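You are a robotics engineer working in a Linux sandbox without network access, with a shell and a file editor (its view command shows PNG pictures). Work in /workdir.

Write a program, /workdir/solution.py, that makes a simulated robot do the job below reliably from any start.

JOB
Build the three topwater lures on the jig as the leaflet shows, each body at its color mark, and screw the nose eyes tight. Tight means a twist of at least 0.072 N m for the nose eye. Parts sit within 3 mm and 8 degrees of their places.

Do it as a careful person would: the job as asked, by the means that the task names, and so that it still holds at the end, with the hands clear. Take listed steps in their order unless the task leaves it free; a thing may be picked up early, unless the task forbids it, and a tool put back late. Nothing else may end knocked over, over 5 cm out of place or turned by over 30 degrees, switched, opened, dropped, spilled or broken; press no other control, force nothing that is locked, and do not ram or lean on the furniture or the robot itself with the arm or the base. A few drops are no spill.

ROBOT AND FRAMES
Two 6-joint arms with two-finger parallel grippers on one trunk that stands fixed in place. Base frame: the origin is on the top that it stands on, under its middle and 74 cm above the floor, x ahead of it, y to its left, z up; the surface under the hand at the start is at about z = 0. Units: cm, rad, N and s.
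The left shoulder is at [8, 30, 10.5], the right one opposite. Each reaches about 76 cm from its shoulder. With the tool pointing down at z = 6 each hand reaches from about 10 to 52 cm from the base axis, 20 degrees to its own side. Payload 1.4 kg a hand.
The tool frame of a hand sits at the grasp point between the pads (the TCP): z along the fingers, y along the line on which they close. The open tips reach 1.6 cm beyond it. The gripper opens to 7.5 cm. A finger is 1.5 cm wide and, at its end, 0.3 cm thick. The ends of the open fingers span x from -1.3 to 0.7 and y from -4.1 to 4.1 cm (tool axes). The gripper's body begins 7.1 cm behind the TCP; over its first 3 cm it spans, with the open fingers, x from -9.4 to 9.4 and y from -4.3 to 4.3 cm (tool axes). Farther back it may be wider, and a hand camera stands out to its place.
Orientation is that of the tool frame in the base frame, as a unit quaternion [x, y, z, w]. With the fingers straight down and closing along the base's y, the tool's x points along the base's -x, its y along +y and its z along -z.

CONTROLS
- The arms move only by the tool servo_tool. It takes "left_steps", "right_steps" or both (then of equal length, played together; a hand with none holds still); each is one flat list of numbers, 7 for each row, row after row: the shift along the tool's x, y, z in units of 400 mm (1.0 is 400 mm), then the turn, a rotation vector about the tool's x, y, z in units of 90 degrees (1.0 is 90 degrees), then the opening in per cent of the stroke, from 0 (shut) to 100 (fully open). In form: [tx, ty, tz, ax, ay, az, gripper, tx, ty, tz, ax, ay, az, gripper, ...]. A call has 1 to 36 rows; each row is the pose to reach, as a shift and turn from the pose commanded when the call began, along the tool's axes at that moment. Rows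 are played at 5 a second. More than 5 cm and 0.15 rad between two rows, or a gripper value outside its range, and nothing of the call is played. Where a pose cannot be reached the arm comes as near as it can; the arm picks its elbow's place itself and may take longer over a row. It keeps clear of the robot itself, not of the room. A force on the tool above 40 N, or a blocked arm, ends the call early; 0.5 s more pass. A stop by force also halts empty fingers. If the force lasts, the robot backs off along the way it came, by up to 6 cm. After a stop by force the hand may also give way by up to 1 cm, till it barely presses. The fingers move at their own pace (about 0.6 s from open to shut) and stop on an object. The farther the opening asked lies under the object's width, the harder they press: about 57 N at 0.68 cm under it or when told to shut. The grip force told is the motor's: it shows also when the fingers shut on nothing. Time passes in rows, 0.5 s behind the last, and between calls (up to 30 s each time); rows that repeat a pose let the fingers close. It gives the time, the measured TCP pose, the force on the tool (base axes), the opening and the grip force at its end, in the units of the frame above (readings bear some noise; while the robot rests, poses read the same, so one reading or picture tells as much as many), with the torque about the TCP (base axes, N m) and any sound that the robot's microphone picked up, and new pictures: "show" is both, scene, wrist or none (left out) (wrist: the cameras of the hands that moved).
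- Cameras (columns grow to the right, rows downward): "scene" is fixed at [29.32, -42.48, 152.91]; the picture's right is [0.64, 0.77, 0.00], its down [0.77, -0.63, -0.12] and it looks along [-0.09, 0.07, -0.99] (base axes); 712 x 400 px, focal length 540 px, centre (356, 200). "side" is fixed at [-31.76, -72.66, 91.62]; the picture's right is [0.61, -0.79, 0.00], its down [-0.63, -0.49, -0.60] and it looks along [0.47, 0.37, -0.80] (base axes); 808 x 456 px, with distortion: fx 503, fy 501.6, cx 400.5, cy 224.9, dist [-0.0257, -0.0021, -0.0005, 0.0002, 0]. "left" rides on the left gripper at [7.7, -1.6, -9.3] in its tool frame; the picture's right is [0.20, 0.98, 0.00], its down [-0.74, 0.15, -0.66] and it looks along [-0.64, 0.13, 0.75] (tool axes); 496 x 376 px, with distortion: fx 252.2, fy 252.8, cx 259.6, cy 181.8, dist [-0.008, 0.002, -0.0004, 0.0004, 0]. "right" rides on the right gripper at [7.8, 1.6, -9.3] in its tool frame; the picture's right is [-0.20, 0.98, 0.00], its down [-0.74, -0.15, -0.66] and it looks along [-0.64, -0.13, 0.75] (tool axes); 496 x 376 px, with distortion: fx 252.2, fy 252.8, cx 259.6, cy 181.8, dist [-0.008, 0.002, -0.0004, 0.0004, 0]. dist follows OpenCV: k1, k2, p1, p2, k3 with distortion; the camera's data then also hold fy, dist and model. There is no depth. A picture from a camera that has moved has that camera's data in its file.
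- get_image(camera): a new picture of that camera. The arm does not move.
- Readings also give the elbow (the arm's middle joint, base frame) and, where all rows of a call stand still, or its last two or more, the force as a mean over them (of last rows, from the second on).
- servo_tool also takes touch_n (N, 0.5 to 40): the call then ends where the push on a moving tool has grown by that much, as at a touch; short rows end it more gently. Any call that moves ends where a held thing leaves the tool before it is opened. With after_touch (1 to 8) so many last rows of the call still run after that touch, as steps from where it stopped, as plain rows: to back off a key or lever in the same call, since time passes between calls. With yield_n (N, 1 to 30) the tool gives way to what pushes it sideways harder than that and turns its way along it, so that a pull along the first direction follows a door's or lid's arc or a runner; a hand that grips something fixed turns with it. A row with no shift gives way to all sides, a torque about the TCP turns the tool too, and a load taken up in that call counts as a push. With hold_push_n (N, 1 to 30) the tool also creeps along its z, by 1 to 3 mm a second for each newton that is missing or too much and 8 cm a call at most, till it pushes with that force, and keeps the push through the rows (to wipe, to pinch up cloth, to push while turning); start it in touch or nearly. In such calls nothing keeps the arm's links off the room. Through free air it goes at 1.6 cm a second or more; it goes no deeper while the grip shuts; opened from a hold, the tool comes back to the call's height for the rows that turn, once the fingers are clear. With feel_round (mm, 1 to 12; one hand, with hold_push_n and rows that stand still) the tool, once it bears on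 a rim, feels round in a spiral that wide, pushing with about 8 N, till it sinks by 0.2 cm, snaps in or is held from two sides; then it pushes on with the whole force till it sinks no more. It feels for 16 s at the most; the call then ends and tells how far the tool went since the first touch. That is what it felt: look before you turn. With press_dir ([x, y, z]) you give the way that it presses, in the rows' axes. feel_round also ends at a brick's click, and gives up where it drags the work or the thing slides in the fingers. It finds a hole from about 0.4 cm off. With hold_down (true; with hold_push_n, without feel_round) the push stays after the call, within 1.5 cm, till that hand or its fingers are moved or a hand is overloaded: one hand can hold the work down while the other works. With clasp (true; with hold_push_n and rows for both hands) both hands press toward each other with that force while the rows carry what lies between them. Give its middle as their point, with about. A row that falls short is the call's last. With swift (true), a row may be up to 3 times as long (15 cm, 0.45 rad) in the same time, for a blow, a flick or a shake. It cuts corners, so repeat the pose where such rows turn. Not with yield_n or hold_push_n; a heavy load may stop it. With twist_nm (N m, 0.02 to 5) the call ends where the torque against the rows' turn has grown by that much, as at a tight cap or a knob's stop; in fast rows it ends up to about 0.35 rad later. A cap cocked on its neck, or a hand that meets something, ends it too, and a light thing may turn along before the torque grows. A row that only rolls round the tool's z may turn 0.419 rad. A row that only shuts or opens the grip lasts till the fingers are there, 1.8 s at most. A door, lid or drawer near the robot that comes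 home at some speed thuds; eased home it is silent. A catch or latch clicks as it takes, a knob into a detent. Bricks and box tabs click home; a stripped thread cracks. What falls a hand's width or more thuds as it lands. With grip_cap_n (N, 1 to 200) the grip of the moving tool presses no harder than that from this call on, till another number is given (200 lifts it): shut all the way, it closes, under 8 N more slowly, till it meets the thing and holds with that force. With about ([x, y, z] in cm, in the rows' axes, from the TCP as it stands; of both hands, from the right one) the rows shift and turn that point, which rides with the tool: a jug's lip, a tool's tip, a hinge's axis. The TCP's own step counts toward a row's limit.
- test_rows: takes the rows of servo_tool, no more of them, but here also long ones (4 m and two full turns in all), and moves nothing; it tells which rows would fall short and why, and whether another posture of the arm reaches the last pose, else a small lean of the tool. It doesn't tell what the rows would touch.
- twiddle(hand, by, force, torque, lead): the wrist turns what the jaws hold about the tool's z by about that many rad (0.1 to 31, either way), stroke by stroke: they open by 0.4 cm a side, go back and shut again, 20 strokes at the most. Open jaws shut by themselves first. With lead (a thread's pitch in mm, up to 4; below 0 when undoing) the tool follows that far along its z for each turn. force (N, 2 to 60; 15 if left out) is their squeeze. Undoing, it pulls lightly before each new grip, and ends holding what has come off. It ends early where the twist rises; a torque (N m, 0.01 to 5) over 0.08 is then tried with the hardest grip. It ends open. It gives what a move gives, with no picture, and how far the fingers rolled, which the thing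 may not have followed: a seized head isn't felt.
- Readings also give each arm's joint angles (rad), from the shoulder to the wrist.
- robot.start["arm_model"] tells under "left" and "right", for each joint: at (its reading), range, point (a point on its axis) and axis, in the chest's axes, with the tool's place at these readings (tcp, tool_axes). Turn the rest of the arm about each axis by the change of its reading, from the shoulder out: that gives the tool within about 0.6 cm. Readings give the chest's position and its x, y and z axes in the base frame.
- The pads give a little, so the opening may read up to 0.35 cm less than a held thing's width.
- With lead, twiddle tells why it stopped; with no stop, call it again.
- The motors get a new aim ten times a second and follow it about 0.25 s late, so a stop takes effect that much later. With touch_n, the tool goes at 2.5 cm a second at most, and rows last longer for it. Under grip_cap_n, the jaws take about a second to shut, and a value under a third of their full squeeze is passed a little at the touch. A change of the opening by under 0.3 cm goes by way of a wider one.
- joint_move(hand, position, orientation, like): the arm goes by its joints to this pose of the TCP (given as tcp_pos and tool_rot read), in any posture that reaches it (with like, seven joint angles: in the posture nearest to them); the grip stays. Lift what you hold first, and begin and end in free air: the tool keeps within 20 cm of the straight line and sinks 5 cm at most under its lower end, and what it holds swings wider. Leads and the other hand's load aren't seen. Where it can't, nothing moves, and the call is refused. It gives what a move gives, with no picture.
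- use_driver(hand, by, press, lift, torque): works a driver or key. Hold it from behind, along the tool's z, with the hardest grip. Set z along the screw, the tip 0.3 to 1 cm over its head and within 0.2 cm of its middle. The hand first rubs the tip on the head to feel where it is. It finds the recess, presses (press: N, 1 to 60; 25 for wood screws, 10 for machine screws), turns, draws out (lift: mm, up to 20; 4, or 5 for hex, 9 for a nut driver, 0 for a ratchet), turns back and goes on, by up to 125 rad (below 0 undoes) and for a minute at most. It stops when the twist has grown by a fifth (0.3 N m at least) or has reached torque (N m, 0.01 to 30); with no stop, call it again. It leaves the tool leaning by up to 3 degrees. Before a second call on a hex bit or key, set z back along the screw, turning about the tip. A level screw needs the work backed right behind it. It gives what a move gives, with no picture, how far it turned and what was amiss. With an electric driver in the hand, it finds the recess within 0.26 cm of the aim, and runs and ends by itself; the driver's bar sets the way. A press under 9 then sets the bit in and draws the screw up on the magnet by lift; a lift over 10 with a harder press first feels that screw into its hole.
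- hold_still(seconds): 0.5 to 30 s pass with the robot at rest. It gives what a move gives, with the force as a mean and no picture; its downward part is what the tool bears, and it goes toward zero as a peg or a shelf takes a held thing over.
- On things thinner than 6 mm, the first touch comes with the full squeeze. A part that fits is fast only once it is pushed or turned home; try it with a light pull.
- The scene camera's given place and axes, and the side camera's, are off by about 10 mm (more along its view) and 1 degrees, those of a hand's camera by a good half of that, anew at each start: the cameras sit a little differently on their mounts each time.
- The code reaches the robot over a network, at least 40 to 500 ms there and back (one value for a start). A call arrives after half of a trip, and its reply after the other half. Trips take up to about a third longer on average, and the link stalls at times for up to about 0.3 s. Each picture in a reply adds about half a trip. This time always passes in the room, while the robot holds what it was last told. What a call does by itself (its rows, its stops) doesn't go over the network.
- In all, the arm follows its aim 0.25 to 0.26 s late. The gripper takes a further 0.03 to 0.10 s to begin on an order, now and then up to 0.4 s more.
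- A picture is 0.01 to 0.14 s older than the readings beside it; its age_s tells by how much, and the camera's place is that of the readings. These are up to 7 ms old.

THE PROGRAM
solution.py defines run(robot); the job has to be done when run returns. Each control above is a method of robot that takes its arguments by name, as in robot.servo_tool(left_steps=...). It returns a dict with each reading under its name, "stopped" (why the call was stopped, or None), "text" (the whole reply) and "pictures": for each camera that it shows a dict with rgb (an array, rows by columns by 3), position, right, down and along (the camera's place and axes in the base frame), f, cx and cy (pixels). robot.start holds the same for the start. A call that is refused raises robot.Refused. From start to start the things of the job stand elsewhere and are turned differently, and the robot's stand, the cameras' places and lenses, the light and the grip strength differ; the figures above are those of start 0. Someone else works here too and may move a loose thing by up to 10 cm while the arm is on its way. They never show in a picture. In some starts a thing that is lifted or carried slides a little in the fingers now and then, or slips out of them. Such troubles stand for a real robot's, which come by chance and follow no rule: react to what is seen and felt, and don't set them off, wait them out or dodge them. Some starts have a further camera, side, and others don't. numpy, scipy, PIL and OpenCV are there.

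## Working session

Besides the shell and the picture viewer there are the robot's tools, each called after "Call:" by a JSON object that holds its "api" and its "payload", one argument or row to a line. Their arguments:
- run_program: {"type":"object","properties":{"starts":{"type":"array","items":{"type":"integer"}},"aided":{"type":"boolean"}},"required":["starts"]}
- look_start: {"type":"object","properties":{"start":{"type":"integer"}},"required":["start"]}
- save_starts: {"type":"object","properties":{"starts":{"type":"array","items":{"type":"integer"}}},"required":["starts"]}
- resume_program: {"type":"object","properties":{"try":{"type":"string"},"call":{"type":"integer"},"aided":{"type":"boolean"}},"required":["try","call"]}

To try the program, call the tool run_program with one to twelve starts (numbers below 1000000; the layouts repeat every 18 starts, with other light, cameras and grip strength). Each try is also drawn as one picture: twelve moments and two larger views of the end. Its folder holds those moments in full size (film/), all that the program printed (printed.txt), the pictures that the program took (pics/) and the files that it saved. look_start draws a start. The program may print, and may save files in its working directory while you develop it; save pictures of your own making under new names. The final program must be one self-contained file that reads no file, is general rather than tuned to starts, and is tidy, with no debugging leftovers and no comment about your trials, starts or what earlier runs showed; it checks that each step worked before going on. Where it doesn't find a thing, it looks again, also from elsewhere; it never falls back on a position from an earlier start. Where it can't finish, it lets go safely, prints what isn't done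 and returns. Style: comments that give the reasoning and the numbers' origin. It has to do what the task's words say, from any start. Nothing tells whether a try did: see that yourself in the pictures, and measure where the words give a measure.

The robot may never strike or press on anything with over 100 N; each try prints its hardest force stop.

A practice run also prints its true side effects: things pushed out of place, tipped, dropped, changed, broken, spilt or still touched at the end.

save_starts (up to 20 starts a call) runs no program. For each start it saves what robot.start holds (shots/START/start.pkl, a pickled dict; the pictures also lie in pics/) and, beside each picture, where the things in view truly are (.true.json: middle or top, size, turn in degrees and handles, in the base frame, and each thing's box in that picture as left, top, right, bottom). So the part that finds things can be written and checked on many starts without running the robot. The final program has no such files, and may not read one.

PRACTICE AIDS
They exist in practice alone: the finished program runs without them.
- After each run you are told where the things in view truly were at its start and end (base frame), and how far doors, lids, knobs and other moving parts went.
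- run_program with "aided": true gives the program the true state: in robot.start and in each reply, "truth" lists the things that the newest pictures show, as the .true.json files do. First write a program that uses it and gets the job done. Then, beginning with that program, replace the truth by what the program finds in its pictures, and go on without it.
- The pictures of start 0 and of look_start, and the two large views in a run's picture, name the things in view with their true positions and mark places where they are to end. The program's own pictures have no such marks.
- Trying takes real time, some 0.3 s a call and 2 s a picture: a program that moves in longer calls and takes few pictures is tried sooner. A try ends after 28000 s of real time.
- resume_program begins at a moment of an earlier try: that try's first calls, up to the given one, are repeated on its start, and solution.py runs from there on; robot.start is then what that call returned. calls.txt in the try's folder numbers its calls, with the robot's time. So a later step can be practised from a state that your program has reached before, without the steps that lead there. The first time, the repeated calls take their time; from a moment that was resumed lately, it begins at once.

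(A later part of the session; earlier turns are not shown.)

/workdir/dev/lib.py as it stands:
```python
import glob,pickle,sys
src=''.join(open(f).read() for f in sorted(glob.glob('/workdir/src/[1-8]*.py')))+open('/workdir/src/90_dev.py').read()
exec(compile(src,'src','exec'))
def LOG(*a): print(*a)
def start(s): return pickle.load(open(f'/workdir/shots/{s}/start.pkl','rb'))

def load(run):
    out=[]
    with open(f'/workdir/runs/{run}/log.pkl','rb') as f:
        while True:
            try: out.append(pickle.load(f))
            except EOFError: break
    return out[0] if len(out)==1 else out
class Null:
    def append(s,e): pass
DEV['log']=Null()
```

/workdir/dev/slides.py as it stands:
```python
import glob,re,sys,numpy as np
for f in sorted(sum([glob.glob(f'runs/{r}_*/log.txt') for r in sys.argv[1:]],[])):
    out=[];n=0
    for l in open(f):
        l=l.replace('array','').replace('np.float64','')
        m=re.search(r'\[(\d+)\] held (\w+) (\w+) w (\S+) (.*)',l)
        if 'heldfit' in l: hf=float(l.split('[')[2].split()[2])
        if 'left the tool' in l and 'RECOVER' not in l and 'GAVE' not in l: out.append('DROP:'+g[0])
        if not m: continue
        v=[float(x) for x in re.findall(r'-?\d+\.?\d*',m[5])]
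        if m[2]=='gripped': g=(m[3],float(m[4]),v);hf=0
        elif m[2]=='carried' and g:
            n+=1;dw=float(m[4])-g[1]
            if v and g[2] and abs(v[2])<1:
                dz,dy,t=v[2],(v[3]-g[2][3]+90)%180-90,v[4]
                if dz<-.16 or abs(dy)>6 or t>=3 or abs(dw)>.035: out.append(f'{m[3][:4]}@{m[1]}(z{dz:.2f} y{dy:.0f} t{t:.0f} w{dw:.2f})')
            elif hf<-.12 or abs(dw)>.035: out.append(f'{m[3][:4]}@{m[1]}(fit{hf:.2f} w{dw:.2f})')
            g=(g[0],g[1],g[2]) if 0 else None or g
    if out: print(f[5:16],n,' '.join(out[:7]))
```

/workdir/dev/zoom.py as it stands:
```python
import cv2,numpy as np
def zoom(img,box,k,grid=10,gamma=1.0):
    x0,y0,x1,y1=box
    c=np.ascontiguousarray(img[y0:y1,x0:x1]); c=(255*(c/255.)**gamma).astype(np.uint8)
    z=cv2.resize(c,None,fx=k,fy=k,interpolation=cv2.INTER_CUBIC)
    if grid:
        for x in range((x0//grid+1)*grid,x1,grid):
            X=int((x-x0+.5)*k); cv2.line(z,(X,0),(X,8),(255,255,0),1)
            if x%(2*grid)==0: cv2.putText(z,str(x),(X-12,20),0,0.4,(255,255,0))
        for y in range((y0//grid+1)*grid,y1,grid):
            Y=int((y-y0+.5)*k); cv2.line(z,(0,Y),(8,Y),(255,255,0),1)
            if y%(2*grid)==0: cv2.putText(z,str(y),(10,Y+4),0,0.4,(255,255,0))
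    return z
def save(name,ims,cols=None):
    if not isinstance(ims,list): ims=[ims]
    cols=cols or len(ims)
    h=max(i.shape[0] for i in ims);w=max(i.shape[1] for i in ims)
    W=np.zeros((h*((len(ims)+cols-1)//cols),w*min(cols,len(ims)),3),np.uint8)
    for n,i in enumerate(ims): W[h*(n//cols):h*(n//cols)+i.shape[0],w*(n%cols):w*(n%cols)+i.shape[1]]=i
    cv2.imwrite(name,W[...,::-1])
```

```bash
cd /workdir; awk -F'[][]' '$2>=140 && $2<=180' runs/033_start107/log.txt | cut -c1-190; python3 dev/slides.py 019 022 023 | cut -c1-220; cat dev/view.py
```

```text
[140] block jig 81/93 slack 0.0 surprise 1.3 d [ 0.002 -0.035  0.024 -0.004 -0.001  0.001]
[140] standing bead red jig 47 48 [-0.038 -0.053 -0.016 -0.136]
[140] STEP ('bead', None, 'orange') 295.7
[140] grasp bead red 1.11 [ 10. -76. -20.]
[143] block small 89/101 slack 0.02 surprise 1.1 d [ 0.032 -0.053 -0.036  0.001 -0.001  0.003]
[144] block small 84/95 slack 0.02 surprise 1.8 d [ 0.018  0.009 -0.016 -0.002  0.    -0.003]
[144] standing bead red small 28 48 [ 0.073 -0.023 -0.025 -0.09 ]
[148] block small 71/86 slack 0.12 surprise 0.5 d [-0.001 -0.019  0.009 -0.001  0.     0.003]
[148] grip error [0.071 0.054 0.081]
[148] held gripped bead w 1.21 (array([0.99, 0.61, 0.05]), 'yaw', 1, 'tilt', 1)
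[150] block jig 121/145 slack 0.02 surprise 1.3 d [-0.005 -0.008 -0.033 -0.002 -0.002 -0.004]
[150] heldfit bead 24 24 [ 0.017  0.009 -0.117 -0.   ]
[150] held carried bead w 1.23 (array([-0.02, -0.02, -0.05]), 'yaw', 0, 'tilt', 23)
[154]   down 14.15 [0. 0.] [ 0.033  0.022 14.313] ([21.5, -35.0, 16.1], 23, 1.23)
[155]   down 13.89 [0. 0.] [ 0.034  0.056 14.266] ([21.5, -35.0, 16.1], 23, 1.23)
[161]   down 14.15 [-0.055 -0.055] [-0.02   0.021 14.276] ([21.5, -35.0, 16.1], 23, 1.23)
[162]   down 13.89 [-0.055 -0.055] [-0.088 -0.201 13.775] ([21.5, -35.0, 16.1], 23, 1.23)
[163]   down 13.63 [-0.055 -0.055] [-0.088 -0.028 13.572] ([21.5, -35.0, 16.1], 23, 1.23)
[163] turn [-270.    0.] 8.068181818181817 4.62
[166] block jig 143/174 slack 0.0 surprise 0.5 d [-0.015 -0.018  0.023 -0.001  0.     0.001]
[166] standing bead red jig 45 48 [-0.04  -0.075 -0.016 -0.137]
[166] STEP ('bead', None, 'white') 335.9
[166] grasp bead red 1.11 [ 10. -76.  10.]
[169] block small 65/72 slack 0.02 surprise 2.6 d [ 0.017 -0.003  0.072  0.004  0.003 -0.001]
[170] block small 76/84 slack 0.02 surprise 2.2 d [-0.003 -0.004 -0.046 -0.003  0.002 -0.001]
[170] standing bead red small 38 48 [ 0.046 -0.034 -0.014 -0.185]
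[173] block small 63/76 slack 0.12 surprise 0.8 d [ 0.026  0.039 -0.001 -0.002  0.001  0.001]
[173] grip error [-0.024  0.049 -0.021]
[173] held gripped bead w 1.18 (array([0.96, 0.59, 0.05]), 'yaw', 1, 'tilt', 1)
[175] block jig 151/188 slack 0.02 surprise 1.4 d [-0.002  0.03  -0.066 -0.001 -0.001 -0.001]
[175] heldfit bead 26 26 [ 0.009 -0.015  0.057 -0.   ]
[175] held carried bead w 1.25 (array([ 0.02, -0.1 ,  0.09]), 'yaw', 15, 'tilt', 1)
[179]   down 14.15 [0. 0.] [ 0.029 -0.067 14.15 ] ([21.6, -26.7, 16.3], 1, 1.25)
[180]   down 13.89 [0. 0.] [ 0.009 -0.028 13.886] ([21.6, -26.7, 16.3], 1, 1.25)
019_start44 19 shaf@24(z0.02 y-2 t1 w-0.10) shaf@108(z-0.01 y0 t1 w-0.08) body@289(z0.07 y-3 t3 w-0.10) prop@332(z-0.05 y1 t0 w-0.04) head@351(z-0.01 y0 t1 w-0.04) head@373(z-0.02 y0 t1 w-0.05) eye@542(fit0.01 w-0.04)
019_start45 19 shaf@42(z-0.02 y-1 t1 w-0.05) prop@87(z0.03 y0 t1 w-0.08) prop@110(z0.07 y-1 t0 w-0.07) prop@131(z0.11 y-1 t1 w-0.06) bead@169(z0.03 y0 t0 w-0.13) bead@189(z0.04 y0 t0 w-0.05) body@208(z-0.03 y1 t1 w-0.23)
019_start46 19 bead@186(z0.05 y0 t0 w-0.07) bead@203(z0.06 y-1 t1 w-0.07) body@245(z-0.00 y-1 t0 w-0.26) body@266(z-0.09 y0 t0 w-0.14) head@309(z-0.04 y1 t1 w-0.17) head@330(z0.08 y0 t0 w-0.20) head@353(z0.02 y1 t0 w-0.2
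019_start47 19 shaf@15(z-0.03 y0 t1 w-0.06) shaf@38(z-0.01 y0 t1 w-0.09) shaf@67(z-0.01 y0 t1 w-0.07) prop@111(z0.04 y0 t0 w-0.07) prop@132(z0.01 y0 t0 w-0.06) bead@154(z0.03 y0 t1 w-0.07) bead@194(z0.03 y0 t0 w-0.04)
019_start49 19 shaf@52(z0.00 y1 t1 w-0.10) shaf@121(z-0.02 y2 t1 w-0.05) prop@138(z0.03 y-2 t4 w-0.08) prop@160(z0.03 y0 t0 w-0.12) prop@184(z0.05 y0 t1 w-0.09) bead@205(z0.01 y0 t0 w-0.05) bead@224(z0.00 y-9 t1 w-0.13)
019_start50 19 shaf@25(z-0.08 y-2 t1 w-0.05) shaf@73(z0.01 y0 t1 w-0.10) prop@144(z0.09 y0 t0 w-0.09) prop@164(z0.06 y-1 t0 w-0.04) body@247(z0.64 y-4 t1 w-0.05) body@269(z0.13 y0 t2 w-0.06) body@291(z0.03 y-5 t2 w-0.11)
019_start51 19 shaf@31(z-0.09 y3 t1 w-0.06) shaf@74(z0.02 y-3 t1 w0.05) shaf@101(z0.09 y1 t1 w-0.09) prop@156(z0.05 y0 t1 w-0.08) bead@175(z0.00 y0 t1 w-0.06) bead@196(z0.14 y0 t1 w-0.09) body@235(z-0.04 y1 t1 w-0.11)
019_start52 19 shaf@45(z0.00 y-1 t1 w-0.06) prop@98(z-0.02 y0 t0 w-0.06) body@233(z-0.04 y0 t0 w-0.05)
019_start54 19 shaf@15(z-0.02 y2 t1 w-0.05) shaf@86(z-0.08 y0 t1 w-0.06) prop@101(z0.07 y0 t0 w-0.08) prop@125(z0.04 y0 t0 w-0.05) prop@144(z0.00 y0 t0 w0.04) bead@163(z-0.04 y0 t2 w-0.07) bead@203(z0.09 y0 t0 w-0.07)
022_start64 19 prop@74(z-0.03 y-4 t4 w-0.02)
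022_start66 19 body@210(z0.28 y-1 t1 w-0.04)
022_start67 13 bead@220(z0.06 y-10 t4 w-0.02) prop@307(z-0.09 y-1 t3 w0.00) DROP:head
022_start70 19 body@236(z0.24 y1 t6 w-0.03)
022_start80 19 body@234(z0.04 y0 t3 w0.00)
022_start85 19 body@234(z0.00 y3 t0 w-0.07)
023_start10 19 bead@185(z0.05 y4 t0 w-0.04)
023_start79 19 body@253(z0.13 y0 t4 w-0.01)
023_start81 19 shaf@37(z0.04 y-1 t1 w0.05) head@325(z-0.04 y0 t2 w-0.11)
023_start82 19 bead@185(z0.04 y2 t1 w-0.05)
023_start84 19 body@219(z0.01 y0 t3 w0.00)
023_start86 19 prop@94(z-0.02 y0 t4 w-0.01) prop@263(z0.04 y-1 t3 w-0.02) head@286(fit-0.11 w-0.04) head@306(z-0.14 y1 t3 w-0.01)
023_start89 19 prop@98(z0.03 y-1 t4 w0.00)
"""python3 dev/view.py run out cols scale [crop x0,y0,x1,y1|-] calls...  (pictures of those calls, with overlays, turned upright)"""
import sys,pickle,cv2,numpy as np
sys.path.insert(0,'dev')
from zoom import save
run,cols,k,crop=sys.argv[1],int(sys.argv[2]),float(sys.argv[3]),sys.argv[4]
from lib import load
L=load(run);ims=[]
pics={e[1]:(e[3] if e[0]!='start' else e[2]).get('pictures',{}) for e in L if e[0] not in('draw','held','stand')}
for a in sys.argv[5:] or [str(n) for n in pics if 'right' in pics[n]]:
    cam={'s':'scene','l':'left','d':'side'}.get(a[0],'right');n=int(a.strip('sldn'));im=pics[n][cam]['rgb']
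    x0,y0,x1,y1=(0,0,im.shape[1],im.shape[0]) if crop=='-' else map(int,crop.split(','))
    z=cv2.resize(np.ascontiguousarray(im[y0:y1,x0:x1]),None,fx=k,fy=k,interpolation=cv2.INTER_CUBIC if k>1 else cv2.INTER_AREA)
    if cam=='right' and not a.endswith('n'):
        for e in L:
            if e[0]=='draw' and e[1]==n:
                for p in e[3]:
                    if np.abs(p).max()<2000: cv2.circle(z,tuple(((p-[x0,y0]+.5)*k*16-8).astype(int)),12,(0,255,255),-1,cv2.LINE_AA,4)
    if cam in('right','left'): z=np.ascontiguousarray(z[::-1,::-1])
    cv2.putText(z,a,(3,14),0,.5,(255,255,0));ims.append(z)
save('pics/a.png',ims,cols)
```

```bash
cd /workdir; dev/py dev/view.py 033_start107 4 2.2 150,60,300,220 144n 148n 150n 166n 173n 175n 296n 298n
```

```text
(no output)
```

View /workdir/pics/a.png

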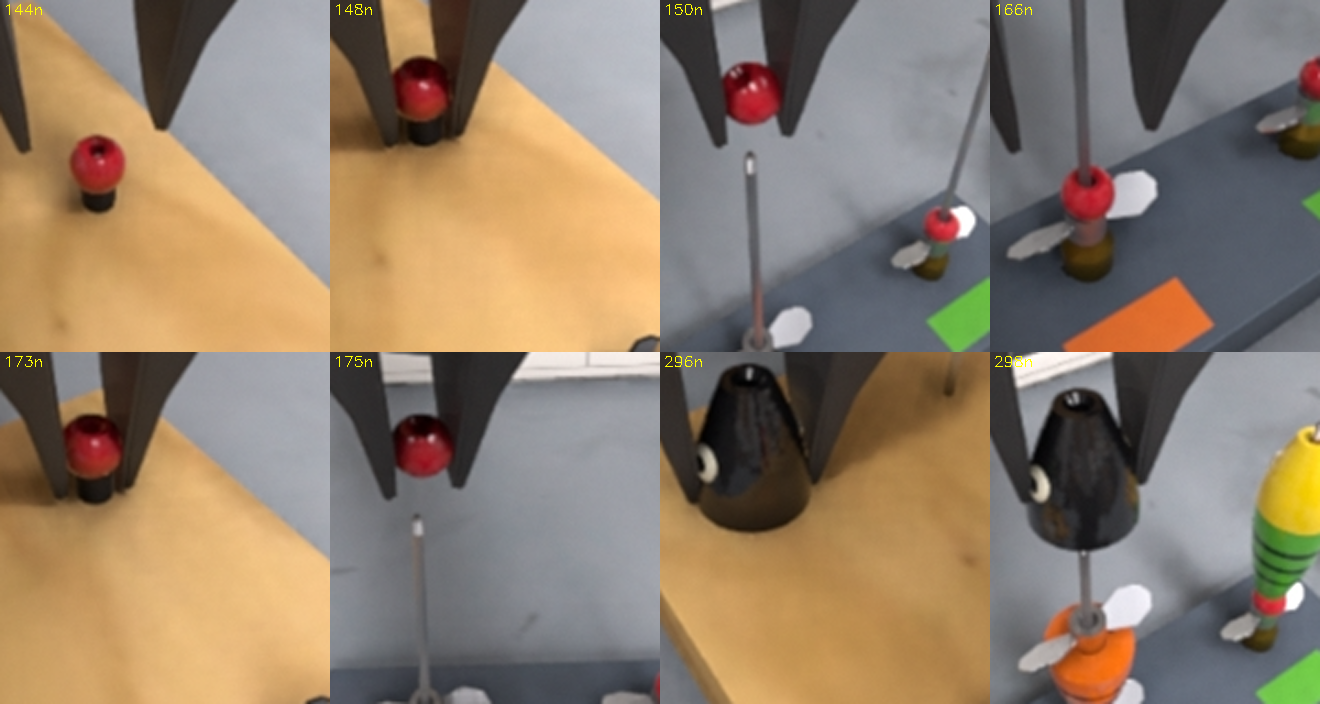

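```bash
cd /workdir; cmp solution.py dev/final_034.py && echo same
```

```text
same
```

Call:
{"api": "run_program", "payload": {
  "starts": [111,112,113,114,115,116,117,118,119,120,121,196],
  "aided": false
}}

```text
start 111: the program ran to its end; ended at 1061 s after 540 calls; force stops 0; side effects: none; picture: runs/034_start111/film.png
truly, at the start (base frame, cm): lure jig middle [21.0, -35.0, 1.1], turned -90.0 degrees; lure shaft middle [26.8, -1.6, 7.2], turned -78.0 degrees; propeller middle [29.1, -64.8, 3.2], turned -99.0 degrees; red bead middle [23.2, -57.1, 3.3], turned -99.0 degrees; white lure body middle [21.8, -9.3, 4.3], turned -78.0 degrees; red lure head middle [16.8, -17.0, 3.4], turned -78.0 degrees; lure shaft middle [28.2, -7.9, 7.2], turned -78.0 degrees; propeller middle [28.1, -71.5, 3.2], turned -99.0 degrees; red bead middle [22.2, -63.5, 3.3], turned -99.0 degrees; orange lure body middle [23.1, -15.6, 3.8], turned -78.0 degrees; propeller middle [35.4, -65.7, 3.2], turned -99.0 degrees; black lure head middle [14.1, -4.2, 3.4], turned -78.0 degrees; lure shaft middle [29.5, -14.3, 7.2], turned -78.0 degrees; propeller middle [34.3, -72.4, 3.2], turned -99.0 degrees; red bead middle [21.3, -69.9, 3.3], turned -99.0 degrees; green lure body middle [20.5, -2.9, 4.3], turned -78.0 degrees
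truly, at the end (base frame, cm): lure jig middle [21.0, -35.0, 1.1], turned -90.0 degrees; lure shaft middle [21.6, -26.5, 7.5], turned -91.0 degrees; propeller middle [21.6, -26.6, 4.1], turned 88.0 degrees; red bead middle [21.6, -43.5, 5.1], turned -86.0 degrees; white lure body middle [21.6, -26.6, 8.1], turned -122.0 degrees; red lure head middle [21.6, -26.5, 12.0], turned -91.0 degrees; lure shaft middle [21.6, -35.0, 7.5], turned -91.0 degrees; propeller middle [21.6, -35.0, 4.1], turned -88.0 degrees; red bead middle [21.6, -35.0, 5.1], turned -46.0 degrees; orange lure body middle [21.6, -35.0, 7.6], turned -138.0 degrees; propeller middle [21.6, -35.0, 10.0], turned -87.0 degrees; black lure head middle [21.6, -35.0, 12.0], turned -87.0 degrees; lure shaft middle [21.6, -43.5, 7.5], turned -90.0 degrees; propeller middle [21.6, -43.6, 4.1], turned -93.0 degrees; red bead middle [21.5, -26.5, 5.1], turned -19.0 degrees; green lure body middle [21.6, -43.6, 8.1], turned 175.0 degrees
The nose eye at the green mark is tight: 0.13 N m after 4.1 turns.
The nose eye at the orange mark is tight: 0.15 N m after 4.0 turns.
The nose eye at the white mark is tight: 0.16 N m after 4.1 turns.
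The three lures are built.

start 112: the program ran to its end; ended at 1171 s after 559 calls; force stops 0; side effects: none; picture: runs/034_start112/film.png
truly, at the start (base frame, cm): lure jig middle [21.0, -35.0, 1.1], turned -90.0 degrees; lure shaft middle [27.2, -0.9, 7.2], turned -79.0 degrees; propeller middle [26.6, -65.1, 3.2], turned -118.0 degrees; white lure body middle [22.1, -8.6, 4.3], turned -79.0 degrees; red lure head middle [17.0, -16.2, 3.4], turned -79.0 degrees; lure shaft middle [28.5, -7.3, 7.2], turned -79.0 degrees; propeller middle [23.4, -71.1, 3.2], turned -118.0 degrees; orange lure body middle [23.4, -14.9, 3.8], turned -79.0 degrees; propeller middle [32.1, -68.1, 3.2], turned -118.0 degrees; black lure head middle [14.5, -3.5, 3.4], turned -79.0 degrees; lure shaft middle [29.8, -13.6, 7.2], turned -79.0 degrees; propeller middle [28.9, -74.1, 3.2], turned -118.0 degrees; green lure body middle [20.8, -2.2, 4.3], turned -79.0 degrees; yellow lure head middle [15.7, -9.8, 3.4], turned -79.0 degrees; clear coat tin middle [41.0, 28.0, 5.0], turned -95.0 degrees; primer tin middle [49.0, 17.0, 3.8], turned -90.0 degrees
truly, at the end (base frame, cm): lure jig middle [21.0, -35.0, 1.1], turned -90.0 degrees; lure shaft middle [21.6, -26.5, 7.5], turned -90.0 degrees; propeller middle [21.6, -26.5, 4.1], turned 87.0 degrees; white lure body middle [21.6, -26.6, 8.1], turned -124.0 degrees; red lure head middle [21.6, -26.6, 12.0], turned -92.0 degrees; lure shaft middle [21.6, -35.0, 7.5], turned -91.0 degrees; propeller middle [21.7, -35.0, 10.0], turned -90.0 degrees; orange lure body middle [21.6, -35.1, 7.6], turned -134.0 degrees; propeller middle [21.7, -35.0, 4.1], turned -92.0 degrees; black lure head middle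 [21.6, -35.1, 12.0], turned -89.0 degrees; lure shaft middle [21.6, -43.5, 7.5], turned -91.0 degrees; propeller middle [21.6, -43.5, 4.1], turned -95.0 degrees; green lure body middle [21.6, -43.5, 8.1], turned 175.0 degrees; yellow lure head middle [21.6, -43.5, 12.0], turned 87.0 degrees; clear coat tin middle [41.0, 28.0, 5.0], turned -95.0 degrees; primer tin middle [49.0, 17.0, 3.8], turned -90.0 degrees
The nose eye at the green mark is tight: 0.14 N m after 4.1 turns.
The nose eye at the orange mark is tight: 0.16 N m after 4.1 turns.
The nose eye at the white mark is tight: 0.14 N m after 4.1 turns.
The three lures are built.

start 113: the program ran to its end; ended at 1140 s after 548 calls; force stops 0; side effects: none; picture: runs/034_start113/film.png
truly, at the start (base frame, cm): lure jig middle [21.0, -35.0, 1.1], turned -90.0 degrees; lure shaft middle [38.7, -1.5, 7.2], turned -95.0 degrees; propeller middle [16.2, -66.3, 3.2], turned -121.0 degrees; red bead middle [13.6, -57.0, 3.3], turned -121.0 degrees; white lure body middle [31.6, -7.4, 4.3], turned -95.0 degrees; red lure head middle [24.6, -13.3, 3.4], turned -95.0 degrees; lure shaft middle [38.1, -8.0, 7.2], turned -95.0 degrees; propeller middle [12.6, -72.2, 3.2], turned -121.0 degrees; red bead middle [10.3, -62.5, 3.3], turned -121.0 degrees; orange lure body middle [31.0, -13.9, 3.8], turned -95.0 degrees; propeller middle [21.5, -69.6, 3.2], turned -121.0 degrees; black lure head middle [25.7, -0.3, 3.4], turned -95.0 degrees; lure shaft middle [37.5, -14.5, 7.2], turned -95.0 degrees; propeller middle [18.0, -75.4, 3.2], turned -121.0 degrees; red bead middle [6.9, -68.1, 3.3], turned -121.0 degrees; green lure body middle [32.2, -0.9, 4.3], turned -95.0 degrees
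truly, at the end (base frame, cm): lure jig middle [21.0, -35.0, 1.1], turned -90.0 degrees; lure shaft middle [21.6, -26.5, 7.5], turned -90.0 degrees; propeller middle [21.5, -26.5, 4.1], turned 90.0 degrees; red bead middle [21.6, -43.4, 5.1], turned -84.0 degrees; white lure body middle [21.5, -26.5, 8.1], turned -133.0 degrees; red lure head middle [21.5, -26.5, 12.0], turned -90.0 degrees; propeller middle [21.6, -34.9, 4.1], turned -88.0 degrees; red bead middle [21.6, -34.9, 5.1], turned -61.0 degrees; orange lure body middle [21.5, -35.0, 7.6], turned -130.0 degrees; propeller middle [21.5, -35.0, 10.0], turned -87.0 degrees; black lure head middle [21.5, -35.0, 12.0], turned -88.0 degrees; lure shaft middle [21.6, -43.5, 7.5], turned -90.0 degrees; propeller middle [21.6, -43.4, 4.1], turned -93.0 degrees; red bead middle [21.6, -26.5, 5.1], turned -21.0 degrees; green lure body middle [21.6, -43.5, 8.1], turned 175.0 degrees; yellow lure head middle [21.6, -43.5, 12.0], turned 87.0 degrees
The nose eye at the green mark is tight: 0.14 N m after 4.1 turns.
The nose eye at the orange mark is tight: 0.13 N m after 4.0 turns.
The nose eye at the white mark is tight: 0.14 N m after 4.0 turns.
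The three lures are built.

start 114: the program ran to its end; ended at 1057 s after 522 calls; force stops 0; side effects: none; picture: runs/034_start114/film.png
truly, at the start (base frame, cm): lure jig middle [21.0, -35.0, 1.1], turned -90.0 degrees; lure shaft middle [30.3, -1.0, 7.2], turned -84.0 degrees; propeller middle [28.5, -63.9, 3.2], turned -108.0 degrees; red bead middle [23.9, -55.3, 3.3], turned -108.0 degrees; white lure body middle [24.5, -8.2, 4.3], turned -84.0 degrees; red lure head middle [18.8, -15.4, 3.4], turned -84.0 degrees; lure shaft middle [31.0, -7.5, 7.2], turned -84.0 degrees; propeller middle [26.4, -70.3, 3.2], turned -108.0 degrees; red bead middle [21.9, -61.5, 3.3], turned -108.0 degrees; orange lure body middle [25.2, -14.7, 3.8], turned -84.0 degrees; propeller middle [34.5, -65.8, 3.2], turned -108.0 degrees; black lure head middle [17.3, -2.5, 3.4], turned -84.0 degrees; lure shaft middle [31.7, -14.0, 7.2], turned -84.0 degrees; propeller middle [32.4, -72.3, 3.2], turned -108.0 degrees; red bead middle [19.9, -67.7, 3.3], turned -108.0 degrees; green lure body middle [23.8, -1.8, 4.3], turned -84.0 degrees
truly, at the end (base frame, cm): lure jig middle [21.0, -35.0, 1.1], turned -90.0 degrees; lure shaft middle [21.6, -26.5, 7.5], turned -90.0 degrees; propeller middle [21.5, -26.5, 4.1], turned 84.0 degrees; red bead middle [21.6, -43.4, 5.1], turned -124.0 degrees; white lure body middle [21.5, -26.5, 8.1], turned -121.0 degrees; red lure head middle [21.5, -26.5, 12.0], turned -88.0 degrees; lure shaft middle [21.6, -35.0, 7.5], turned -91.0 degrees; propeller middle [21.6, -35.0, 10.0], turned -87.0 degrees; red bead middle [21.6, -35.0, 5.1], turned -60.0 degrees; propeller middle [21.5, -34.9, 4.1], turned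 -89.0 degrees; black lure head middle [21.6, -34.9, 12.0], turned -87.0 degrees; propeller middle [21.6, -43.5, 4.1], turned -92.0 degrees; red bead middle [21.5, -26.5, 5.1], turned -33.0 degrees; green lure body middle [21.7, -43.5, 8.1], turned 176.0 degrees; yellow lure head middle [21.6, -43.5, 12.0], turned 87.0 degrees; nose eye middle [21.6, -43.5, 14.9], turned -64.0 degrees
The nose eye at the green mark is tight: 0.13 N m after 4.1 turns.
The nose eye at the orange mark is tight: 0.14 N m after 4.1 turns.
The nose eye at the white mark is tight: 0.14 N m after 4.1 turns.
The three lures are built.

start 115: the program ran to its end; ended at 1120 s after 527 calls; force stops 0; side effects: none; picture: runs/034_start115/film.png
truly, at the start (base frame, cm): lure jig middle [21.0, -35.0, 1.1], turned -90.0 degrees; lure shaft middle [25.9, -3.2, 7.2], turned -94.0 degrees; propeller middle [28.2, -61.4, 3.2], turned -79.0 degrees; red bead middle [20.1, -56.2, 3.3], turned -79.0 degrees; white lure body middle [19.0, -9.3, 4.3], turned -94.0 degrees; red lure head middle [12.1, -15.3, 3.4], turned -94.0 degrees; lure shaft middle [25.5, -9.7, 7.2], turned -94.0 degrees; propeller middle [29.5, -68.1, 3.2], turned -79.0 degrees; red bead middle [21.3, -62.6, 3.3], turned -79.0 degrees; orange lure body middle [18.6, -15.7, 3.8], turned -94.0 degrees; propeller middle [34.4, -60.2, 3.2], turned -79.0 degrees; black lure head middle [12.9, -2.4, 3.4], turned -94.0 degrees; lure shaft middle [25.0, -16.2, 7.2], turned -94.0 degrees; propeller middle [35.7, -66.9, 3.2], turned -79.0 degrees; red bead middle [22.5, -68.9, 3.3], turned -79.0 degrees; green lure body middle [19.4, -2.8, 4.3], turned -94.0 degrees
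truly, at the end (base frame, cm): lure jig middle [21.0, -35.0, 1.1], turned -90.0 degrees; lure shaft middle [21.6, -26.5, 7.5], turned -88.0 degrees; propeller middle [21.6, -26.5, 4.1], turned 90.0 degrees; red bead middle [21.7, -43.6, 5.1], turned -62.0 degrees; white lure body middle [21.5, -26.5, 8.1], turned -143.0 degrees; red lure head middle [21.5, -26.5, 12.0], turned -87.0 degrees; lure shaft middle [21.6, -35.0, 7.5], turned -90.0 degrees; propeller middle [21.6, -34.9, 4.1], turned -87.0 degrees; red bead middle [21.6, -34.9, 5.1], turned -31.0 degrees; orange lure body middle [21.5, -34.9, 7.6], turned -133.0 degrees; propeller middle [21.5, -35.0, 10.0], turned -91.0 degrees; black lure head middle [21.5, -35.0, 12.0], turned -89.0 degrees; lure shaft middle [21.6, -43.5, 7.5], turned -91.0 degrees; propeller middle [21.6, -43.5, 4.1], turned -90.0 degrees; red bead middle [21.6, -26.5, 5.1], turned 0.0 degrees; green lure body middle [21.6, -43.6, 8.1], turned 161.0 degrees
The nose eye at the green mark is tight: 0.12 N m after 4.1 turns.
The nose eye at the orange mark is tight: 0.15 N m after 4.1 turns.
The nose eye at the white mark is tight: 0.14 N m after 4.0 turns.
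The three lures are built.

start 116: the program ran to its end; ended at 1150 s after 581 calls; force stops 0; side effects: none; picture: runs/034_start116/film.png
truly, at the start (base frame, cm): lure jig middle [26.0, -35.0, 1.1], turned -90.0 degrees; lure shaft middle [28.5, -2.2, 7.2], turned -101.0 degrees; propeller middle [28.2, -66.5, 3.2], turned -72.0 degrees; red bead middle [19.4, -62.4, 3.3], turned -72.0 degrees; white lure body middle [20.8, -7.3, 4.3], turned -101.0 degrees; red lure head middle [13.2, -12.4, 3.4], turned -101.0 degrees; lure shaft middle [27.2, -8.6, 7.2], turned -101.0 degrees; propeller middle [30.3, -73.0, 3.2], turned -72.0 degrees; red bead middle [21.5, -68.5, 3.3], turned -72.0 degrees; orange lure body middle [19.5, -13.7, 3.8], turned -101.0 degrees; propeller middle [34.2, -64.5, 3.2], turned -72.0 degrees; black lure head middle [15.7, 0.3, 3.4], turned -101.0 degrees; lure shaft middle [25.9, -15.0, 7.2], turned -101.0 degrees; propeller middle [36.3, -71.0, 3.2], turned -72.0 degrees; red bead middle [23.5, -74.7, 3.3], turned -72.0 degrees; green lure body middle [22.1, -0.9, 4.3], turned -101.0 degrees
truly, at the end (base frame, cm): lure jig middle [26.0, -35.0, 1.1], turned -90.0 degrees; lure shaft middle [26.6, -26.5, 7.5], turned -90.0 degrees; propeller middle [26.6, -26.6, 4.1], turned 93.0 degrees; red bead middle [26.6, -43.4, 5.1], turned -42.0 degrees; white lure body middle [26.5, -26.5, 8.1], turned -147.0 degrees; red lure head middle [26.5, -26.5, 12.0], turned -87.0 degrees; propeller middle [26.5, -35.0, 4.1], turned -90.0 degrees; red bead middle [26.5, -35.0, 5.1], turned -15.0 degrees; orange lure body middle [26.5, -35.0, 7.6], turned -173.0 degrees; propeller middle [26.5, -35.0, 10.0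], turned -91.0 degrees; black lure head middle [26.5, -35.0, 12.0], turned -92.0 degrees; propeller middle [26.5, -43.5, 4.1], turned -91.0 degrees; red bead middle [26.6, -26.5, 5.1], turned 11.0 degrees; green lure body middle [26.5, -43.5, 8.1], turned 170.0 degrees; yellow lure head middle [26.5, -43.5, 12.0], turned 92.0 degrees; nose eye middle [26.6, -43.5, 14.9], turned -42.0 degrees
The nose eye at the green mark is tight: 0.16 N m after 4.1 turns.
The nose eye at the orange mark is tight: 0.15 N m after 4.1 turns.
The nose eye at the white mark is tight: 0.12 N m after 4.0 turns.
The three lures are built.

start 117: the program ran to its end; ended at 1171 s after 575 calls; force stops 0; side effects: none; picture: runs/034_start117/film.png
truly, at the start (base frame, cm): lure jig middle [21.0, -35.0, 1.1], turned -90.0 degrees; lure shaft middle [23.9, -3.0, 7.2], turned -88.0 degrees; propeller middle [17.3, -62.0, 3.2], turned -110.0 degrees; red bead middle [13.0, -53.3, 3.3], turned -110.0 degrees; white lure body middle [17.6, -9.8, 4.3], turned -88.0 degrees; red lure head middle [11.4, -16.6, 3.4], turned -88.0 degrees; lure shaft middle [24.1, -9.5, 7.2], turned -88.0 degrees; propeller middle [15.0, -68.4, 3.2], turned -110.0 degrees; red bead middle [10.8, -59.4, 3.3], turned -110.0 degrees; orange lure body middle [17.9, -16.3, 3.8], turned -88.0 degrees; propeller middle [23.2, -64.2, 3.2], turned -110.0 degrees; black lure head middle [10.9, -3.6, 3.4], turned -88.0 degrees; lure shaft middle [24.4, -16.0, 7.2], turned -88.0 degrees; propeller middle [20.9, -70.6, 3.2], turned -110.0 degrees; red bead middle [8.6, -65.6, 3.3], turned -110.0 degrees; green lure body middle [17.4, -3.3, 4.3], turned -88.0 degrees
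truly, at the end (base frame, cm): lure jig middle [21.0, -35.0, 1.1], turned -90.0 degrees; lure shaft middle [21.6, -26.5, 7.5], turned -90.0 degrees; propeller middle [21.5, -26.5, 4.1], turned 90.0 degrees; red bead middle [21.5, -43.5, 5.1], turned -81.0 degrees; white lure body middle [21.5, -26.5, 8.1], turned -149.0 degrees; red lure head middle [21.5, -26.5, 12.0], turned -90.0 degrees; lure shaft middle [21.6, -35.0, 7.5], turned -92.0 degrees; propeller middle [21.6, -34.9, 4.1], turned -92.0 degrees; red bead middle [21.5, -34.9, 5.1], turned -52.0 degrees; orange lure body middle [21.5, -34.9, 7.6], turned -135.0 degrees; propeller middle [21.5, -34.9, 10.0], turned -90.0 degrees; black lure head middle [21.5, -34.9, 12.0], turned -89.0 degrees; lure shaft middle [21.6, -43.5, 7.5], turned -91.0 degrees; propeller middle [21.6, -43.5, 4.1], turned -91.0 degrees; red bead middle [21.5, -26.4, 5.1], turned -16.0 degrees; green lure body middle [21.6, -43.5, 8.1], turned 158.0 degrees
The nose eye at the green mark is tight: 0.12 N m after 4.1 turns.
The nose eye at the orange mark is tight: 0.16 N m after 4.1 turns.
The nose eye at the white mark is tight: 0.13 N m after 4.1 turns.
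The three lures are built.

start 118: the program ran to its end; ended at 1085 s after 552 calls; force stops 0; side effects: none; picture: runs/034_start118/film.png
truly, at the start (base frame, cm): lure jig middle [21.0, -35.0, 1.1], turned -90.0 degrees; lure shaft middle [31.9, -1.5, 7.2], turned -82.0 degrees; propeller middle [30.0, -63.3, 3.2], turned -100.0 degrees; red bead middle [24.2, -55.5, 3.3], turned -100.0 degrees; white lure body middle [26.4, -8.9, 4.3], turned -82.0 degrees; red lure head middle [20.9, -16.3, 3.4], turned -82.0 degrees; lure shaft middle [32.8, -8.0, 7.2], turned -82.0 degrees; propeller middle [28.8, -70.0, 3.2], turned -100.0 degrees; red bead middle [23.1, -61.9, 3.3], turned -100.0 degrees; orange lure body middle [27.3, -15.3, 3.8], turned -82.0 degrees; propeller middle [36.2, -64.3, 3.2], turned -100.0 degrees; black lure head middle [19.0, -3.4, 3.4], turned -82.0 degrees; lure shaft middle [33.7, -14.4, 7.2], turned -82.0 degrees; propeller middle [35.0, -71.0, 3.2], turned -100.0 degrees; red bead middle [22.0, -68.3, 3.3], turned -100.0 degrees; green lure body middle [25.4, -2.5, 4.3], turned -82.0 degrees
truly, at the end (base frame, cm): lure jig middle [21.0, -35.0, 1.1], turned -90.0 degrees; lure shaft middle [21.6, -26.5, 7.5], turned -90.0 degrees; propeller middle [21.6, -26.5, 4.1], turned 88.0 degrees; red bead middle [21.6, -43.6, 5.1], turned -124.0 degrees; white lure body middle [21.5, -26.6, 8.1], turned -123.0 degrees; red lure head middle [21.5, -26.6, 12.0], turned -92.0 degrees; lure shaft middle [21.6, -35.0, 7.5], turned -91.0 degrees; propeller middle [21.5, -34.9, 4.1], turned -92.0 degrees; red bead middle [21.6, -35.0, 5.1], turned -63.0 degrees; orange lure body middle [21.5, -35.0, 7.6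], turned -133.0 degrees; propeller middle [21.6, -35.0, 10.0], turned -91.0 degrees; black lure head middle [21.6, -35.0, 12.0], turned -91.0 degrees; lure shaft middle [21.6, -43.5, 7.5], turned -90.0 degrees; propeller middle [21.6, -43.5, 4.1], turned -94.0 degrees; green lure body middle [21.6, -43.6, 8.1], turned 175.0 degrees; yellow lure head middle [21.6, -43.6, 12.0], turned 88.0 degrees
The nose eye at the green mark is tight: 0.12 N m after 4.1 turns.
The nose eye at the orange mark is tight: 0.14 N m after 4.1 turns.
The nose eye at the white mark is tight: 0.13 N m after 4.0 turns.
The three lures are built.

start 119: the program ran to its end; ended at 1172 s after 539 calls; force stops 0; side effects: none; picture: runs/034_start119/film.png
truly, at the start (base frame, cm): lure jig middle [21.0, -35.0, 1.1], turned -90.0 degrees; lure shaft middle [30.3, -1.9, 7.2], turned -100.0 degrees; propeller middle [27.5, -65.3, 3.2], turned -97.0 degrees; red bead middle [21.4, -57.8, 3.3], turned -97.0 degrees; white lure body middle [22.8, -7.2, 4.3], turned -100.0 degrees; red lure head middle [15.3, -12.5, 3.4], turned -100.0 degrees; lure shaft middle [29.2, -8.3, 7.2], turned -100.0 degrees; propeller middle [26.7, -72.1, 3.2], turned -97.0 degrees; red bead middle [20.6, -64.2, 3.3], turned -97.0 degrees; orange lure body middle [21.7, -13.6, 3.8], turned -100.0 degrees; propeller middle [33.8, -66.1, 3.2], turned -97.0 degrees; black lure head middle [17.5, 0.3, 3.4], turned -100.0 degrees; lure shaft middle [28.1, -14.7, 7.2], turned -100.0 degrees; propeller middle [32.9, -72.9, 3.2], turned -97.0 degrees; red bead middle [19.8, -70.7, 3.3], turned -97.0 degrees; green lure body middle [23.9, -0.8, 4.3], turned -100.0 degrees
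truly, at the end (base frame, cm): lure jig middle [21.0, -35.0, 1.1], turned -90.0 degrees; lure shaft middle [21.6, -26.5, 7.5], turned -89.0 degrees; propeller middle [21.6, -26.5, 4.1], turned 98.0 degrees; red bead middle [21.6, -43.4, 5.1], turned -82.0 degrees; white lure body middle [21.6, -26.5, 8.1], turned -144.0 degrees; red lure head middle [21.6, -26.5, 12.0], turned -85.0 degrees; lure shaft middle [21.6, -35.0, 7.5], turned -90.0 degrees; propeller middle [21.6, -34.9, 4.1], turned -91.0 degrees; red bead middle [21.5, -34.9, 5.1], turned -49.0 degrees; orange lure body middle [21.5, -34.9, 7.6], turned 179.0 degrees; propeller middle [21.5, -34.9, 10.0], turned -91.0 degrees; black lure head middle [21.5, -35.0, 12.0], turned -90.0 degrees; lure shaft middle [21.6, -43.5, 7.5], turned -91.0 degrees; propeller middle [21.6, -43.5, 4.1], turned -89.0 degrees; green lure body middle [21.7, -43.5, 8.1], turned 161.0 degrees; yellow lure head middle [21.7, -43.5, 12.0], turned 90.0 degrees
The nose eye at the green mark is tight: 0.12 N m after 4.1 turns.
The nose eye at the orange mark is tight: 0.14 N m after 4.1 turns.
The nose eye at the white mark is tight: 0.14 N m after 4.1 turns.
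The three lures are built.

start 120: the program ran to its end; ended at 1062 s after 545 calls; force stops 0; side effects: none; picture: runs/034_start120/film.png
truly, at the start (base frame, cm): lure jig middle [21.0, -35.0, 1.1], turned -90.0 degrees; lure shaft middle [33.3, -1.9, 7.2], turned -95.0 degrees; propeller middle [31.1, -63.4, 3.2], turned -70.0 degrees; red bead middle [22.3, -59.5, 3.3], turned -70.0 degrees; white lure body middle [26.2, -7.7, 4.3], turned -95.0 degrees; red lure head middle [19.2, -13.6, 3.4], turned -95.0 degrees; lure shaft middle [32.7, -8.3, 7.2], turned -95.0 degrees; propeller middle [33.4, -69.8, 3.2], turned -70.0 degrees; red bead middle [24.4, -65.6, 3.3], turned -70.0 degrees; orange lure body middle [25.6, -14.2, 3.8], turned -95.0 degrees; propeller middle [37.0, -61.3, 3.2], turned -70.0 degrees; black lure head middle [20.3, -0.7, 3.4], turned -95.0 degrees; lure shaft middle [32.1, -14.8, 7.2], turned -95.0 degrees; propeller middle [39.3, -67.7, 3.2], turned -70.0 degrees; red bead middle [26.6, -71.7, 3.3], turned -70.0 degrees; green lure body middle [26.8, -1.3, 4.3], turned -95.0 degrees
truly, at the end (base frame, cm): lure jig middle [21.0, -35.0, 1.1], turned -90.0 degrees; lure shaft middle [21.6, -26.5, 7.5], turned -90.0 degrees; propeller middle [21.5, -26.5, 4.1], turned 91.0 degrees; red bead middle [21.6, -43.5, 5.1], turned -52.0 degrees; white lure body middle [21.6, -26.5, 8.1], turned -131.0 degrees; red lure head middle [21.6, -26.5, 12.0], turned -88.0 degrees; lure shaft middle [21.6, -35.0, 7.5], turned -90.0 degrees; propeller middle [21.5, -34.9, 4.1], turned -86.0 degrees; red bead middle [21.5, -34.9, 5.1], turned -30.0 degrees; orange lure body middle [21.6, -35.0, 7.6], turned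 -130.0 degrees; propeller middle [21.6, -35.0, 10.0], turned -87.0 degrees; black lure head middle [21.6, -35.0, 12.0], turned -90.0 degrees; lure shaft middle [21.6, -43.5, 7.5], turned -90.0 degrees; propeller middle [21.6, -43.5, 4.1], turned -87.0 degrees; red bead middle [21.5, -26.5, 5.1], turned -1.0 degrees; green lure body middle [21.6, -43.5, 8.1], turned 162.0 degrees
The nose eye at the green mark is tight: 0.14 N m after 4.1 turns.
The nose eye at the orange mark is tight: 0.16 N m after 4.1 turns.
The nose eye at the white mark is tight: 0.14 N m after 4.1 turns.
The three lures are built.

start 121: the program ran to its end; ended at 1108 s after 564 calls; force stops 0; side effects: none; picture: runs/034_start121/film.png
truly, at the start (base frame, cm): lure jig middle [26.0, -35.0, 1.1], turned -90.0 degrees; lure shaft middle [26.4, -1.1, 7.2], turned -79.0 degrees; propeller middle [22.4, -64.0, 3.2], turned -84.0 degrees; white lure body middle [21.3, -8.8, 4.3], turned -79.0 degrees; red lure head middle [16.3, -16.4, 3.4], turned -79.0 degrees; lure shaft middle [27.7, -7.5, 7.2], turned -79.0 degrees; propeller middle [23.0, -70.7, 3.2], turned -84.0 degrees; red bead middle [15.4, -64.5, 3.3], turned -84.0 degrees; orange lure body middle [22.6, -15.1, 3.8], turned -79.0 degrees; propeller middle [28.6, -63.4, 3.2], turned -84.0 degrees; black lure head middle [13.7, -3.7, 3.4], turned -79.0 degrees; lure shaft middle [29.0, -13.8, 7.2], turned -79.0 degrees; propeller middle [29.3, -70.1, 3.2], turned -84.0 degrees; green lure body middle [20.0, -2.4, 4.3], turned -79.0 degrees; yellow lure head middle [15.0, -10.1, 3.4], turned -79.0 degrees; nose eye middle [19.4, -57.2, 4.0], turned -84.0 degrees
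truly, at the end (base frame, cm): lure jig middle [26.0, -35.0, 1.1], turned -90.0 degrees; lure shaft middle [26.6, -26.5, 7.5], turned -92.0 degrees; propeller middle [26.6, -26.5, 4.1], turned 87.0 degrees; white lure body middle [26.6, -26.5, 8.1], turned -124.0 degrees; red lure head middle [26.6, -26.5, 12.0], turned -92.0 degrees; lure shaft middle [26.6, -35.0, 7.5], turned -90.0 degrees; propeller middle [26.6, -34.9, 4.1], turned -84.0 degrees; red bead middle [26.6, -34.9, 5.1], turned -19.0 degrees; orange lure body middle [26.6, -35.0, 7.6], turned -118.0 degrees; propeller middle [26.6, -35.0, 10.0], turned -87.0 degrees; black lure head middle [26.6, -35.0, 12.0], turned -78.0 degrees; lure shaft middle [26.6, -43.5, 7.5], turned -92.0 degrees; propeller middle [26.6, -43.4, 4.1], turned -95.0 degrees; red bead middle [26.6, -26.4, 5.1], turned -4.0 degrees; green lure body middle [26.6, -43.5, 8.1], turned -177.0 degrees; yellow lure head middle [26.6, -43.5, 12.0], turned 85.0 degrees
The nose eye at the green mark is tight: 0.16 N m after 4.1 turns.
The nose eye at the orange mark is tight: 0.21 N m after 4.1 turns.
The nose eye at the white mark is tight: 0.18 N m after 4.1 turns.
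The three lures are built.

start 196: the program ran to its end; ended at 1309 s after 556 calls; force stops 0; side effects: none; picture: runs/034_start196/film.png
truly, at the start (base frame, cm): lure jig middle [31.1, -32.5, 1.1], turned 135.0 degrees; lure shaft middle [50.1, -63.7, 7.2], turned 134.0 degrees; propeller middle [15.6, -7.6, 3.2], turned 135.0 degrees; white lure body middle [50.3, -54.5, 4.3], turned 134.0 degrees; red lure head middle [50.5, -45.3, 3.4], turned 134.0 degrees; lure shaft middle [45.6, -59.0, 7.2], turned 134.0 degrees; propeller middle [10.8, -2.8, 3.2], turned 135.0 degrees; orange lure body middle [45.8, -49.8, 3.8], turned 134.0 degrees; propeller middle [11.1, -12.1, 3.2], turned 135.0 degrees; black lure head middle [59.5, -54.7, 3.4], turned 134.0 degrees; lure shaft middle [41.1, -54.3, 7.2], turned 134.0 degrees; propeller middle [6.3, -7.3, 3.2], turned 135.0 degrees; green lure body middle [54.8, -59.2, 4.3], turned 134.0 degrees; yellow lure head middle [55.0, -50.0, 3.4], turned 134.0 degrees; nose eye middle [22.2, -11.0, 4.0], turned 135.0 degrees; leaflet middle [-2.0, -50.3, 13.3], turned 133.0 degrees
truly, at the end (base frame, cm): lure jig middle [31.1, -32.5, 1.1], turned 135.0 degrees; lure shaft middle [36.7, -39.0, 7.5], turned 135.0 degrees; propeller middle [36.7, -39.0, 4.1], turned -41.0 degrees; white lure body middle [36.7, -39.1, 8.1], turned 143.0 degrees; red lure head middle [36.7, -39.0, 12.0], turned 136.0 degrees; lure shaft middle [30.7, -33.0, 7.5], turned 135.0 degrees; propeller middle [30.7, -33.0, 4.1], turned -44.0 degrees; orange lure body middle [30.6, -33.0, 7.6], turned 152.0 degrees; propeller middle [24.7, -27.0, 4.1], turned -44.0 degrees; black lure head middle [30.6, -33.0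, 12.0], turned 133.0 degrees; lure shaft middle [24.7, -26.9, 7.5], turned 135.0 degrees; propeller middle [30.7, -33.0, 10.0], turned -46.0 degrees; green lure body middle [24.7, -27.0, 8.1], turned 145.0 degrees; yellow lure head middle [24.7, -27.0, 12.0], turned 136.0 degrees; nose eye middle [36.7, -39.0, 14.9], turned 4.0 degrees; fittings board middle [16.1, -7.5, 1.8], turned 135.0 degrees
The nose eye at the green mark is tight: 0.16 N m after 4.1 turns.
The nose eye at the orange mark is tight: 0.14 N m after 4.1 turns.
The nose eye at the white mark is tight: 0.12 N m after 4.1 turns.
The three lures are built.
```

```bash
cd /workdir; cat dev/ends.py; dev/py dev/ends.py 034 111 112 113 114 115 116 117 118 119 120 121 196
```

```text
"""dev/py dev/ends.py RUN starts... : the review pictures (third-last hand pictures) of each try -> pics/a.png"""
import sys,glob,cv2,numpy as np
from zoom import save
run=sys.argv[1];ims=[]
for s in sys.argv[2:]:
    f=sorted(glob.glob(f'runs/{run}_start{s}/pics/*_right.png'),key=lambda p:int(p.split('/')[-1].split('_')[0]))
    dev=len(glob.glob(f'runs/{run}_start{s}/log.txt'))
    im=cv2.imread(f[-2-dev])[::-1,::-1,::-1].copy();cv2.putText(im,s,(3,16),0,.6,(255,255,0),2);ims.append(im)
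save('pics/a.png',ims,3)
```

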